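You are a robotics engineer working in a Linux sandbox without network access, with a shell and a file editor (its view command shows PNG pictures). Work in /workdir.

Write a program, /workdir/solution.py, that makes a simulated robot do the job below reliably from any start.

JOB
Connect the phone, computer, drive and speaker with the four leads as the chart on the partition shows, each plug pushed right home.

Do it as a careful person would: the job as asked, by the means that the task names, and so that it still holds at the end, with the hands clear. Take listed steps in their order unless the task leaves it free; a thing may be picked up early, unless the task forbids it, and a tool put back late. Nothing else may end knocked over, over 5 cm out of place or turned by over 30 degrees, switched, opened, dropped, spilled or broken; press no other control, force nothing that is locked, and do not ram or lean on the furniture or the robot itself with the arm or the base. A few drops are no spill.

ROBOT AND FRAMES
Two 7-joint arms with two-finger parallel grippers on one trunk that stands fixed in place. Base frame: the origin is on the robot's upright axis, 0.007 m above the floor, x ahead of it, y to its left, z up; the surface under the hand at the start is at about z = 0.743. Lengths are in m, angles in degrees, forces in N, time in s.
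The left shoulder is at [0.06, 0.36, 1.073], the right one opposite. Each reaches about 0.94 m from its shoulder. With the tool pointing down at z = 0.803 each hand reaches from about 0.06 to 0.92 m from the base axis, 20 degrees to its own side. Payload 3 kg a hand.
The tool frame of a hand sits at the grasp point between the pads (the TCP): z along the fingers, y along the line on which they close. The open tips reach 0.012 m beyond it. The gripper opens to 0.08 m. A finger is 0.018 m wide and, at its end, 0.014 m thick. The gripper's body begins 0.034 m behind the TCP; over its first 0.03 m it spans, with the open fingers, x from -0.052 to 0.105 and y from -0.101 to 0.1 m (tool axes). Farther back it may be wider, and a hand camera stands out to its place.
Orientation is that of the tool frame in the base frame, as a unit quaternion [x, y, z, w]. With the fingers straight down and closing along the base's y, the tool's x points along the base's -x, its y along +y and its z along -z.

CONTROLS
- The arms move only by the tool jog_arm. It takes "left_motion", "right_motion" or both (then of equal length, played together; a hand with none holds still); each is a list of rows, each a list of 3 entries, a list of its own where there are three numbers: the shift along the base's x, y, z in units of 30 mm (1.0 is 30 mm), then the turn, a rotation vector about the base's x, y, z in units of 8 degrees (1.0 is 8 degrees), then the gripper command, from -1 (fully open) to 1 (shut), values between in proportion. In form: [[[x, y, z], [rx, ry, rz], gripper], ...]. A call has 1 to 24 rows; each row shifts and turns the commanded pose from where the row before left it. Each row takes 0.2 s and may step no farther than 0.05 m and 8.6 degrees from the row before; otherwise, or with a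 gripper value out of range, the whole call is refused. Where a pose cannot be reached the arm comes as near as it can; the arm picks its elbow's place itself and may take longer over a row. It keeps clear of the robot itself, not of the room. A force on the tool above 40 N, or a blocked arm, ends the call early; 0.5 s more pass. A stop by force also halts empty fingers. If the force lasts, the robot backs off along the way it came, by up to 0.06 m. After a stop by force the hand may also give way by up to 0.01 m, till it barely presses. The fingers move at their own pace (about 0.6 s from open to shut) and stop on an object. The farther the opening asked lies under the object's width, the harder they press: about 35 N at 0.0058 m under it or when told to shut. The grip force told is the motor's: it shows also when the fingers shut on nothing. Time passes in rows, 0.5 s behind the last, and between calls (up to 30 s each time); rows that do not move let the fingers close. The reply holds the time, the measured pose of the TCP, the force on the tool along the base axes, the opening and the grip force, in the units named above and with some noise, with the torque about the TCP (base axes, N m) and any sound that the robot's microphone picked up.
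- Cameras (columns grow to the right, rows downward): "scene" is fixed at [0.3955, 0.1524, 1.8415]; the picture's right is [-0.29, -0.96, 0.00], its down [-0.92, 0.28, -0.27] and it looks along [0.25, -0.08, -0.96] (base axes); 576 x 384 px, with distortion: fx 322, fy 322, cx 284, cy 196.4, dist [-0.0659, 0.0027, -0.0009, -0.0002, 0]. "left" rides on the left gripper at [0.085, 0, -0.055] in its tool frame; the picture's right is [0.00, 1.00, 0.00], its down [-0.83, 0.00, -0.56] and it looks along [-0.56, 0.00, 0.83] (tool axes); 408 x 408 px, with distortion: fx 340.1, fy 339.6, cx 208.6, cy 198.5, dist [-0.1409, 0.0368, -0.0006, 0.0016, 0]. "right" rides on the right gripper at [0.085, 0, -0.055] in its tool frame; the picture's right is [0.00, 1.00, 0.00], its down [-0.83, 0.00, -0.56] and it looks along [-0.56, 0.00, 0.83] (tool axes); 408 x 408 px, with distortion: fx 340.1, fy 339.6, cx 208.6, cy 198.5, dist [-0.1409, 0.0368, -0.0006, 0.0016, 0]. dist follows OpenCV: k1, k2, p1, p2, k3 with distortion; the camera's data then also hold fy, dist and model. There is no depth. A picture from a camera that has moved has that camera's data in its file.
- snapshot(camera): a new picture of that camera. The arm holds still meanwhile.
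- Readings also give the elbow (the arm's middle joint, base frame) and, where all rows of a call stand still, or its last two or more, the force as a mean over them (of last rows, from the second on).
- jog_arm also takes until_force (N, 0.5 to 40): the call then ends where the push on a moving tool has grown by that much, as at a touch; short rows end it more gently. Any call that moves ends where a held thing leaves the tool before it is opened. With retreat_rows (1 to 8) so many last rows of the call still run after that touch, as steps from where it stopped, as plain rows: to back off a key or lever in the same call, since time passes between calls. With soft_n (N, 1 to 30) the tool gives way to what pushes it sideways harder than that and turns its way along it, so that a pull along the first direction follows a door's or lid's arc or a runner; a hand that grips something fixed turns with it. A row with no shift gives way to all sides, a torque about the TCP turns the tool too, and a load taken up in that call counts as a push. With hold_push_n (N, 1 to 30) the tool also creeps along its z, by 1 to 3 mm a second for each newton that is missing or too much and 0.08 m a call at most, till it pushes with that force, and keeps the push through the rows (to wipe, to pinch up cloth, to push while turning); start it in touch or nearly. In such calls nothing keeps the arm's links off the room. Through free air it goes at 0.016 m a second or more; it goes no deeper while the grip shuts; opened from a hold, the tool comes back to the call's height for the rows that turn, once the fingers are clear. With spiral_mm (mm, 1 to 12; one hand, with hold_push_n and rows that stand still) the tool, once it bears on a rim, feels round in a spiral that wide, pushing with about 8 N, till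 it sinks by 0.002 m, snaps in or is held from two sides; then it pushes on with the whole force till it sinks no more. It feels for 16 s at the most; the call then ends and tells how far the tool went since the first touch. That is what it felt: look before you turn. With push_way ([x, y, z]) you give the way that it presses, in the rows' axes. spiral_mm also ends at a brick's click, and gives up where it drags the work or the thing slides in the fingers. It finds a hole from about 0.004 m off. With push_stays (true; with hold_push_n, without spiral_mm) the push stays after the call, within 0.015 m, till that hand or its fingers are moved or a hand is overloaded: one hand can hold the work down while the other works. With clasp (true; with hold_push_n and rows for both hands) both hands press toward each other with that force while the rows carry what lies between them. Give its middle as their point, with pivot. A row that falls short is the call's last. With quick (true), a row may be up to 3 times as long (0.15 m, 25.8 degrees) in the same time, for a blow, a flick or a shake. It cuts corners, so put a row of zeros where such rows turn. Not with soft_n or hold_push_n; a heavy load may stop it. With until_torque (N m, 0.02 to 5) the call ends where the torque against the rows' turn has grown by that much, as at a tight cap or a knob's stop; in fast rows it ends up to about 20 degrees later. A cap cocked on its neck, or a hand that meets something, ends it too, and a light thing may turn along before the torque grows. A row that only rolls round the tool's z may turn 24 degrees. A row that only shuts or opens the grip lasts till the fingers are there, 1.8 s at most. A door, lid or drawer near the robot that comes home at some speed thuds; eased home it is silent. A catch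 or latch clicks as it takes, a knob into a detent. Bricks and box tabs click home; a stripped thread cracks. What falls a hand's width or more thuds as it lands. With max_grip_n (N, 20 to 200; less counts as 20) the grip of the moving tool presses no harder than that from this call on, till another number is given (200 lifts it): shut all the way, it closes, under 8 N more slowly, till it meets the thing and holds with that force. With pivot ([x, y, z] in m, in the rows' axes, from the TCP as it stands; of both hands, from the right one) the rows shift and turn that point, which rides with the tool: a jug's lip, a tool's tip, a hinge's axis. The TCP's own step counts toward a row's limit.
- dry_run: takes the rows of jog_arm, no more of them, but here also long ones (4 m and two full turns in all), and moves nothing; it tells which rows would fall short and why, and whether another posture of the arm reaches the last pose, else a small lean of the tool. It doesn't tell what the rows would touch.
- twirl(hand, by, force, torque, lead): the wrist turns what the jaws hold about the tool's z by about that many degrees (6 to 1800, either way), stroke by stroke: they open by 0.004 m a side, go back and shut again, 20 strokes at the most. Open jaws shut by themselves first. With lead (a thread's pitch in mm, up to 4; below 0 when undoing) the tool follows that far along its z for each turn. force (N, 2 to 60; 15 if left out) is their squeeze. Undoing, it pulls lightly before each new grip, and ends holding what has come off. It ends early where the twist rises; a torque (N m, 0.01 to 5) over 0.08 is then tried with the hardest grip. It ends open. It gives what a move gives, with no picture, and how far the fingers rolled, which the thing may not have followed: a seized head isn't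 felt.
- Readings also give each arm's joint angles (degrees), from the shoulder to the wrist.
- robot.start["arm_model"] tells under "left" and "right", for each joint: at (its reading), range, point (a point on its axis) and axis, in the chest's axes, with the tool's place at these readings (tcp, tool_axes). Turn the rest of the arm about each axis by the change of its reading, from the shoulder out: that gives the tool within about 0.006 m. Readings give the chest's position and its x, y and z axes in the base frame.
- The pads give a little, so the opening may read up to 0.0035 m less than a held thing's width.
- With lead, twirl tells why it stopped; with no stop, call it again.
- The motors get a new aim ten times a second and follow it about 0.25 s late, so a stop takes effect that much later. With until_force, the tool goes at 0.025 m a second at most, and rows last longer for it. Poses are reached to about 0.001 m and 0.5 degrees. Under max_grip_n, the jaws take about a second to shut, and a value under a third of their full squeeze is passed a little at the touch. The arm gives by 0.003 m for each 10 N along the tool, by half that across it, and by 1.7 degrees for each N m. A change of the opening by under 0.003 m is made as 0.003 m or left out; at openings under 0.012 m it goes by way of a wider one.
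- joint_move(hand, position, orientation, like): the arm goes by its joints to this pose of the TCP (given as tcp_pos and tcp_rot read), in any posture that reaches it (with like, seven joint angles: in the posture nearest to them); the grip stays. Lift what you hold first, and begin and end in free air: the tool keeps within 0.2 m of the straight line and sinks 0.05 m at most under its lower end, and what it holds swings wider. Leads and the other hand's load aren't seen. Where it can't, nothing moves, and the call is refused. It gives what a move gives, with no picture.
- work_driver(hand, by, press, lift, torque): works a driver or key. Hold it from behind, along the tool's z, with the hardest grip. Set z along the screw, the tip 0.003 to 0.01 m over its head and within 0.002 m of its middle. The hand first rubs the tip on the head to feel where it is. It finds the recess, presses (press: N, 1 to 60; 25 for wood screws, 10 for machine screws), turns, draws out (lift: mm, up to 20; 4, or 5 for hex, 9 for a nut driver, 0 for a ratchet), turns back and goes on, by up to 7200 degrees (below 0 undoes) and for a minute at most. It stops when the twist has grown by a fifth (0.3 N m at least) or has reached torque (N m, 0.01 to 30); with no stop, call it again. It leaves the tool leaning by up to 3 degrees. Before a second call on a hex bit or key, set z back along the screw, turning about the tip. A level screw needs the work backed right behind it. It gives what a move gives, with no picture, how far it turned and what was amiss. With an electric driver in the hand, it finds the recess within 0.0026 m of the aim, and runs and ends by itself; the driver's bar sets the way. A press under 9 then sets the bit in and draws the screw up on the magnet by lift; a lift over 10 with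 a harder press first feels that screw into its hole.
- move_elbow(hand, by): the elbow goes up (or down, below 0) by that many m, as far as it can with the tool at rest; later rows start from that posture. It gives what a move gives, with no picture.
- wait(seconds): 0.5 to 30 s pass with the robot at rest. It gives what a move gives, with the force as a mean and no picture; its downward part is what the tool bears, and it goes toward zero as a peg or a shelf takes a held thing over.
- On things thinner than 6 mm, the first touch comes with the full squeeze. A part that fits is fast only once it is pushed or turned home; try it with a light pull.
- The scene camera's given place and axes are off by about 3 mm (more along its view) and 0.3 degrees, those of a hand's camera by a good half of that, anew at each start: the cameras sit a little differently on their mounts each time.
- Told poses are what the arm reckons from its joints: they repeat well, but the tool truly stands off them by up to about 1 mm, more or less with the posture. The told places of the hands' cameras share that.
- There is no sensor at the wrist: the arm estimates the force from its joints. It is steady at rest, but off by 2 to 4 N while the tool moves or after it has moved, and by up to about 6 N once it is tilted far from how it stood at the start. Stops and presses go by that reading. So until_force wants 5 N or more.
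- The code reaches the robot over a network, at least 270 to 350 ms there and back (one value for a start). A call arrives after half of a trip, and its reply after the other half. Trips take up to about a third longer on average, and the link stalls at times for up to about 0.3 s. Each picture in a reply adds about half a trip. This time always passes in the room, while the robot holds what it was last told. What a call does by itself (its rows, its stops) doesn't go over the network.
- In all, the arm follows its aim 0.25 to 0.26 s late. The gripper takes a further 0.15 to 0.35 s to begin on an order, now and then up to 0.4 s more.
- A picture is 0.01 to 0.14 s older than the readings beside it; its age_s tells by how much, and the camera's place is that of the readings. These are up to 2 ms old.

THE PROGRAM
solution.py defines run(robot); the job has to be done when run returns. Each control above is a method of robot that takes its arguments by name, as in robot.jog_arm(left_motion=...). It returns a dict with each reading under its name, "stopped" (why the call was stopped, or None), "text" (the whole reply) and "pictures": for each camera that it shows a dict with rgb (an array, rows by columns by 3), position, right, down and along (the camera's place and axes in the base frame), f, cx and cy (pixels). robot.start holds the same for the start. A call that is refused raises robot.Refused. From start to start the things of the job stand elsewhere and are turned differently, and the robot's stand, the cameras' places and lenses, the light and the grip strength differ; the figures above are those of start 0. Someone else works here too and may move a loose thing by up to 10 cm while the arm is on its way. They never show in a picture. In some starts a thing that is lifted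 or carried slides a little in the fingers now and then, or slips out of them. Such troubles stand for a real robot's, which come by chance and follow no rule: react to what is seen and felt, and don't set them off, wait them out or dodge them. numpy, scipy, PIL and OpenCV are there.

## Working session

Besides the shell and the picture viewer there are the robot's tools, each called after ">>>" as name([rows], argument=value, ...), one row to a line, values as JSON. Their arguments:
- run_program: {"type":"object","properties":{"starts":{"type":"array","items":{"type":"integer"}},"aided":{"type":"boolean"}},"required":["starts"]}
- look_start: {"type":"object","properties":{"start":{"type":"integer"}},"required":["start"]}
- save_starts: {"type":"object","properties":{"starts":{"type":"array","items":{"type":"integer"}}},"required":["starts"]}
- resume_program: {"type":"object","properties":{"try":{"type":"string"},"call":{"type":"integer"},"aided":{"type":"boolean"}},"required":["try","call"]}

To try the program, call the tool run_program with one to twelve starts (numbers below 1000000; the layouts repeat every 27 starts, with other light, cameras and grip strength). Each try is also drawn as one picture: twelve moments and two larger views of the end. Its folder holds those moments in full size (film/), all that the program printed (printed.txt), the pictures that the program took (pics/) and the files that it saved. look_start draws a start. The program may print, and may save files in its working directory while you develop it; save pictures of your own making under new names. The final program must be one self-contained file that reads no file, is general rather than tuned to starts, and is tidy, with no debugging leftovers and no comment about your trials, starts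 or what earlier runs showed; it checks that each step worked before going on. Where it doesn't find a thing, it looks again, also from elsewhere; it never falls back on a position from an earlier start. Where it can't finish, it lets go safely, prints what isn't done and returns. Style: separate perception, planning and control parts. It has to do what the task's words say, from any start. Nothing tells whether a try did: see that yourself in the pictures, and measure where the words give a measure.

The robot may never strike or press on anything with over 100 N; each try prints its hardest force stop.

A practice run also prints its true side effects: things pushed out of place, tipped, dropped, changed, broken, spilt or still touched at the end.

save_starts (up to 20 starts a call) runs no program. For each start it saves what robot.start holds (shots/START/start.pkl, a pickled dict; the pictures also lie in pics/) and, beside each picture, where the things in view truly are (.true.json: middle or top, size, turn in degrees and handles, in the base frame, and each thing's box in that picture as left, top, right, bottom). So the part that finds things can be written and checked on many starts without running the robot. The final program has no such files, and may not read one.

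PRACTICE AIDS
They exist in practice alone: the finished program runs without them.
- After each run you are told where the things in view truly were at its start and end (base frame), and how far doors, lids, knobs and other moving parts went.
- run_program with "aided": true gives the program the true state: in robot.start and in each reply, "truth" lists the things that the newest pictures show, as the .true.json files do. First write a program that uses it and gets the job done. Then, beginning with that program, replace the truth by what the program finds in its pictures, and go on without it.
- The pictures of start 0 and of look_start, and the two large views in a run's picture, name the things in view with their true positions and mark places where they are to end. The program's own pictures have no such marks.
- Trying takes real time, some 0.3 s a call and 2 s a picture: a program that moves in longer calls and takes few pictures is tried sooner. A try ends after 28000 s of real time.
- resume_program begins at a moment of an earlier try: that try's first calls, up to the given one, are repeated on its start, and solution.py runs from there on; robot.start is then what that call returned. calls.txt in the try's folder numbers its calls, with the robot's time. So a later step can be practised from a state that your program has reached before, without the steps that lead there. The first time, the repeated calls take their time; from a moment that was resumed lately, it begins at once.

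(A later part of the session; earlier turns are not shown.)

View /workdir/tmp/end_049.png

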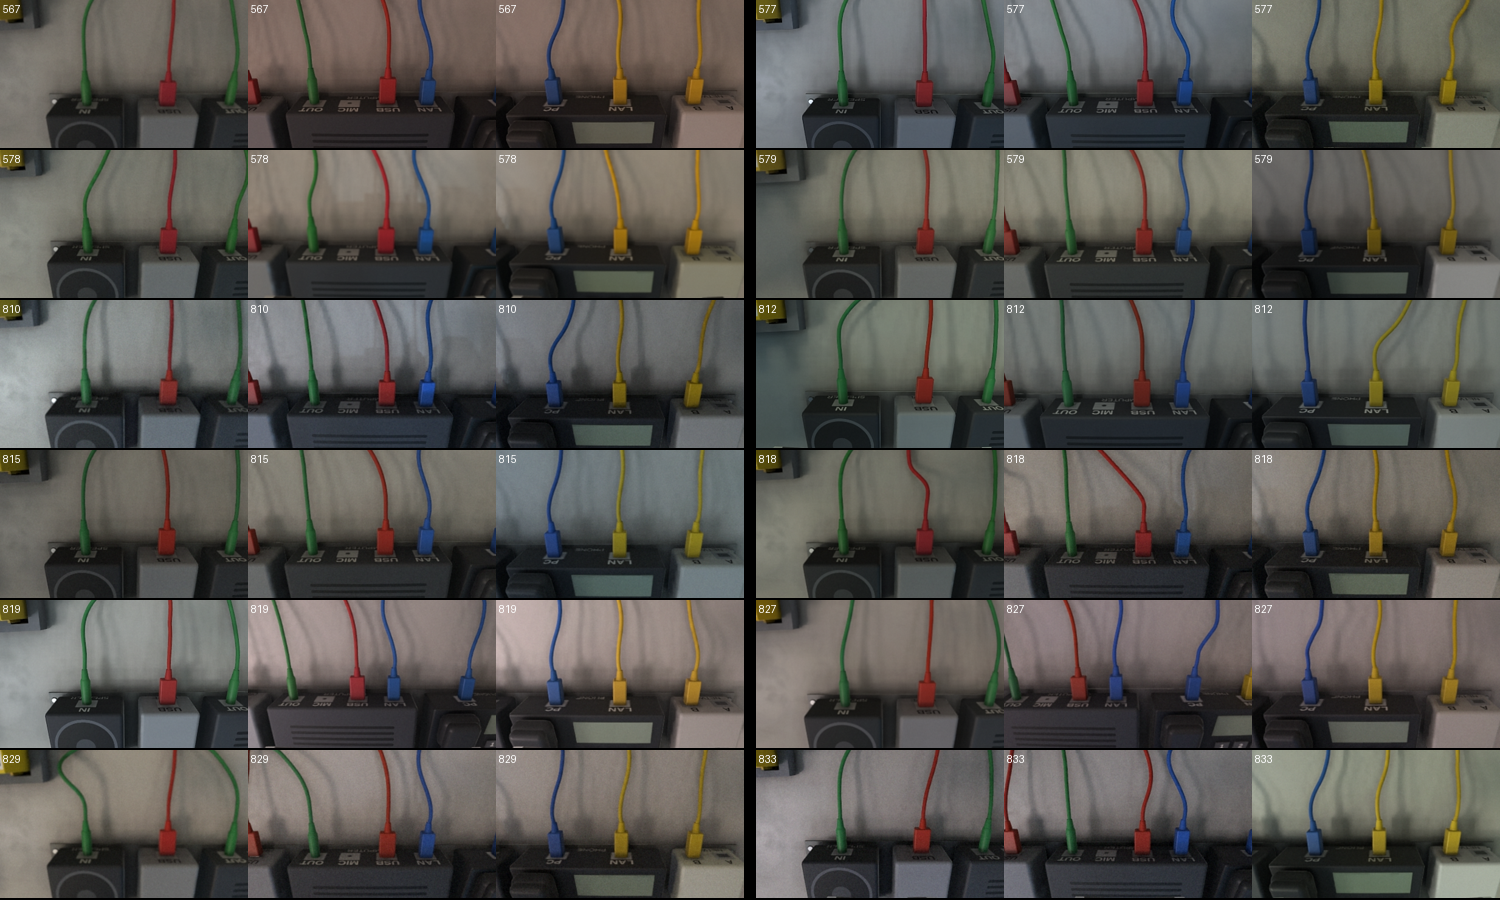

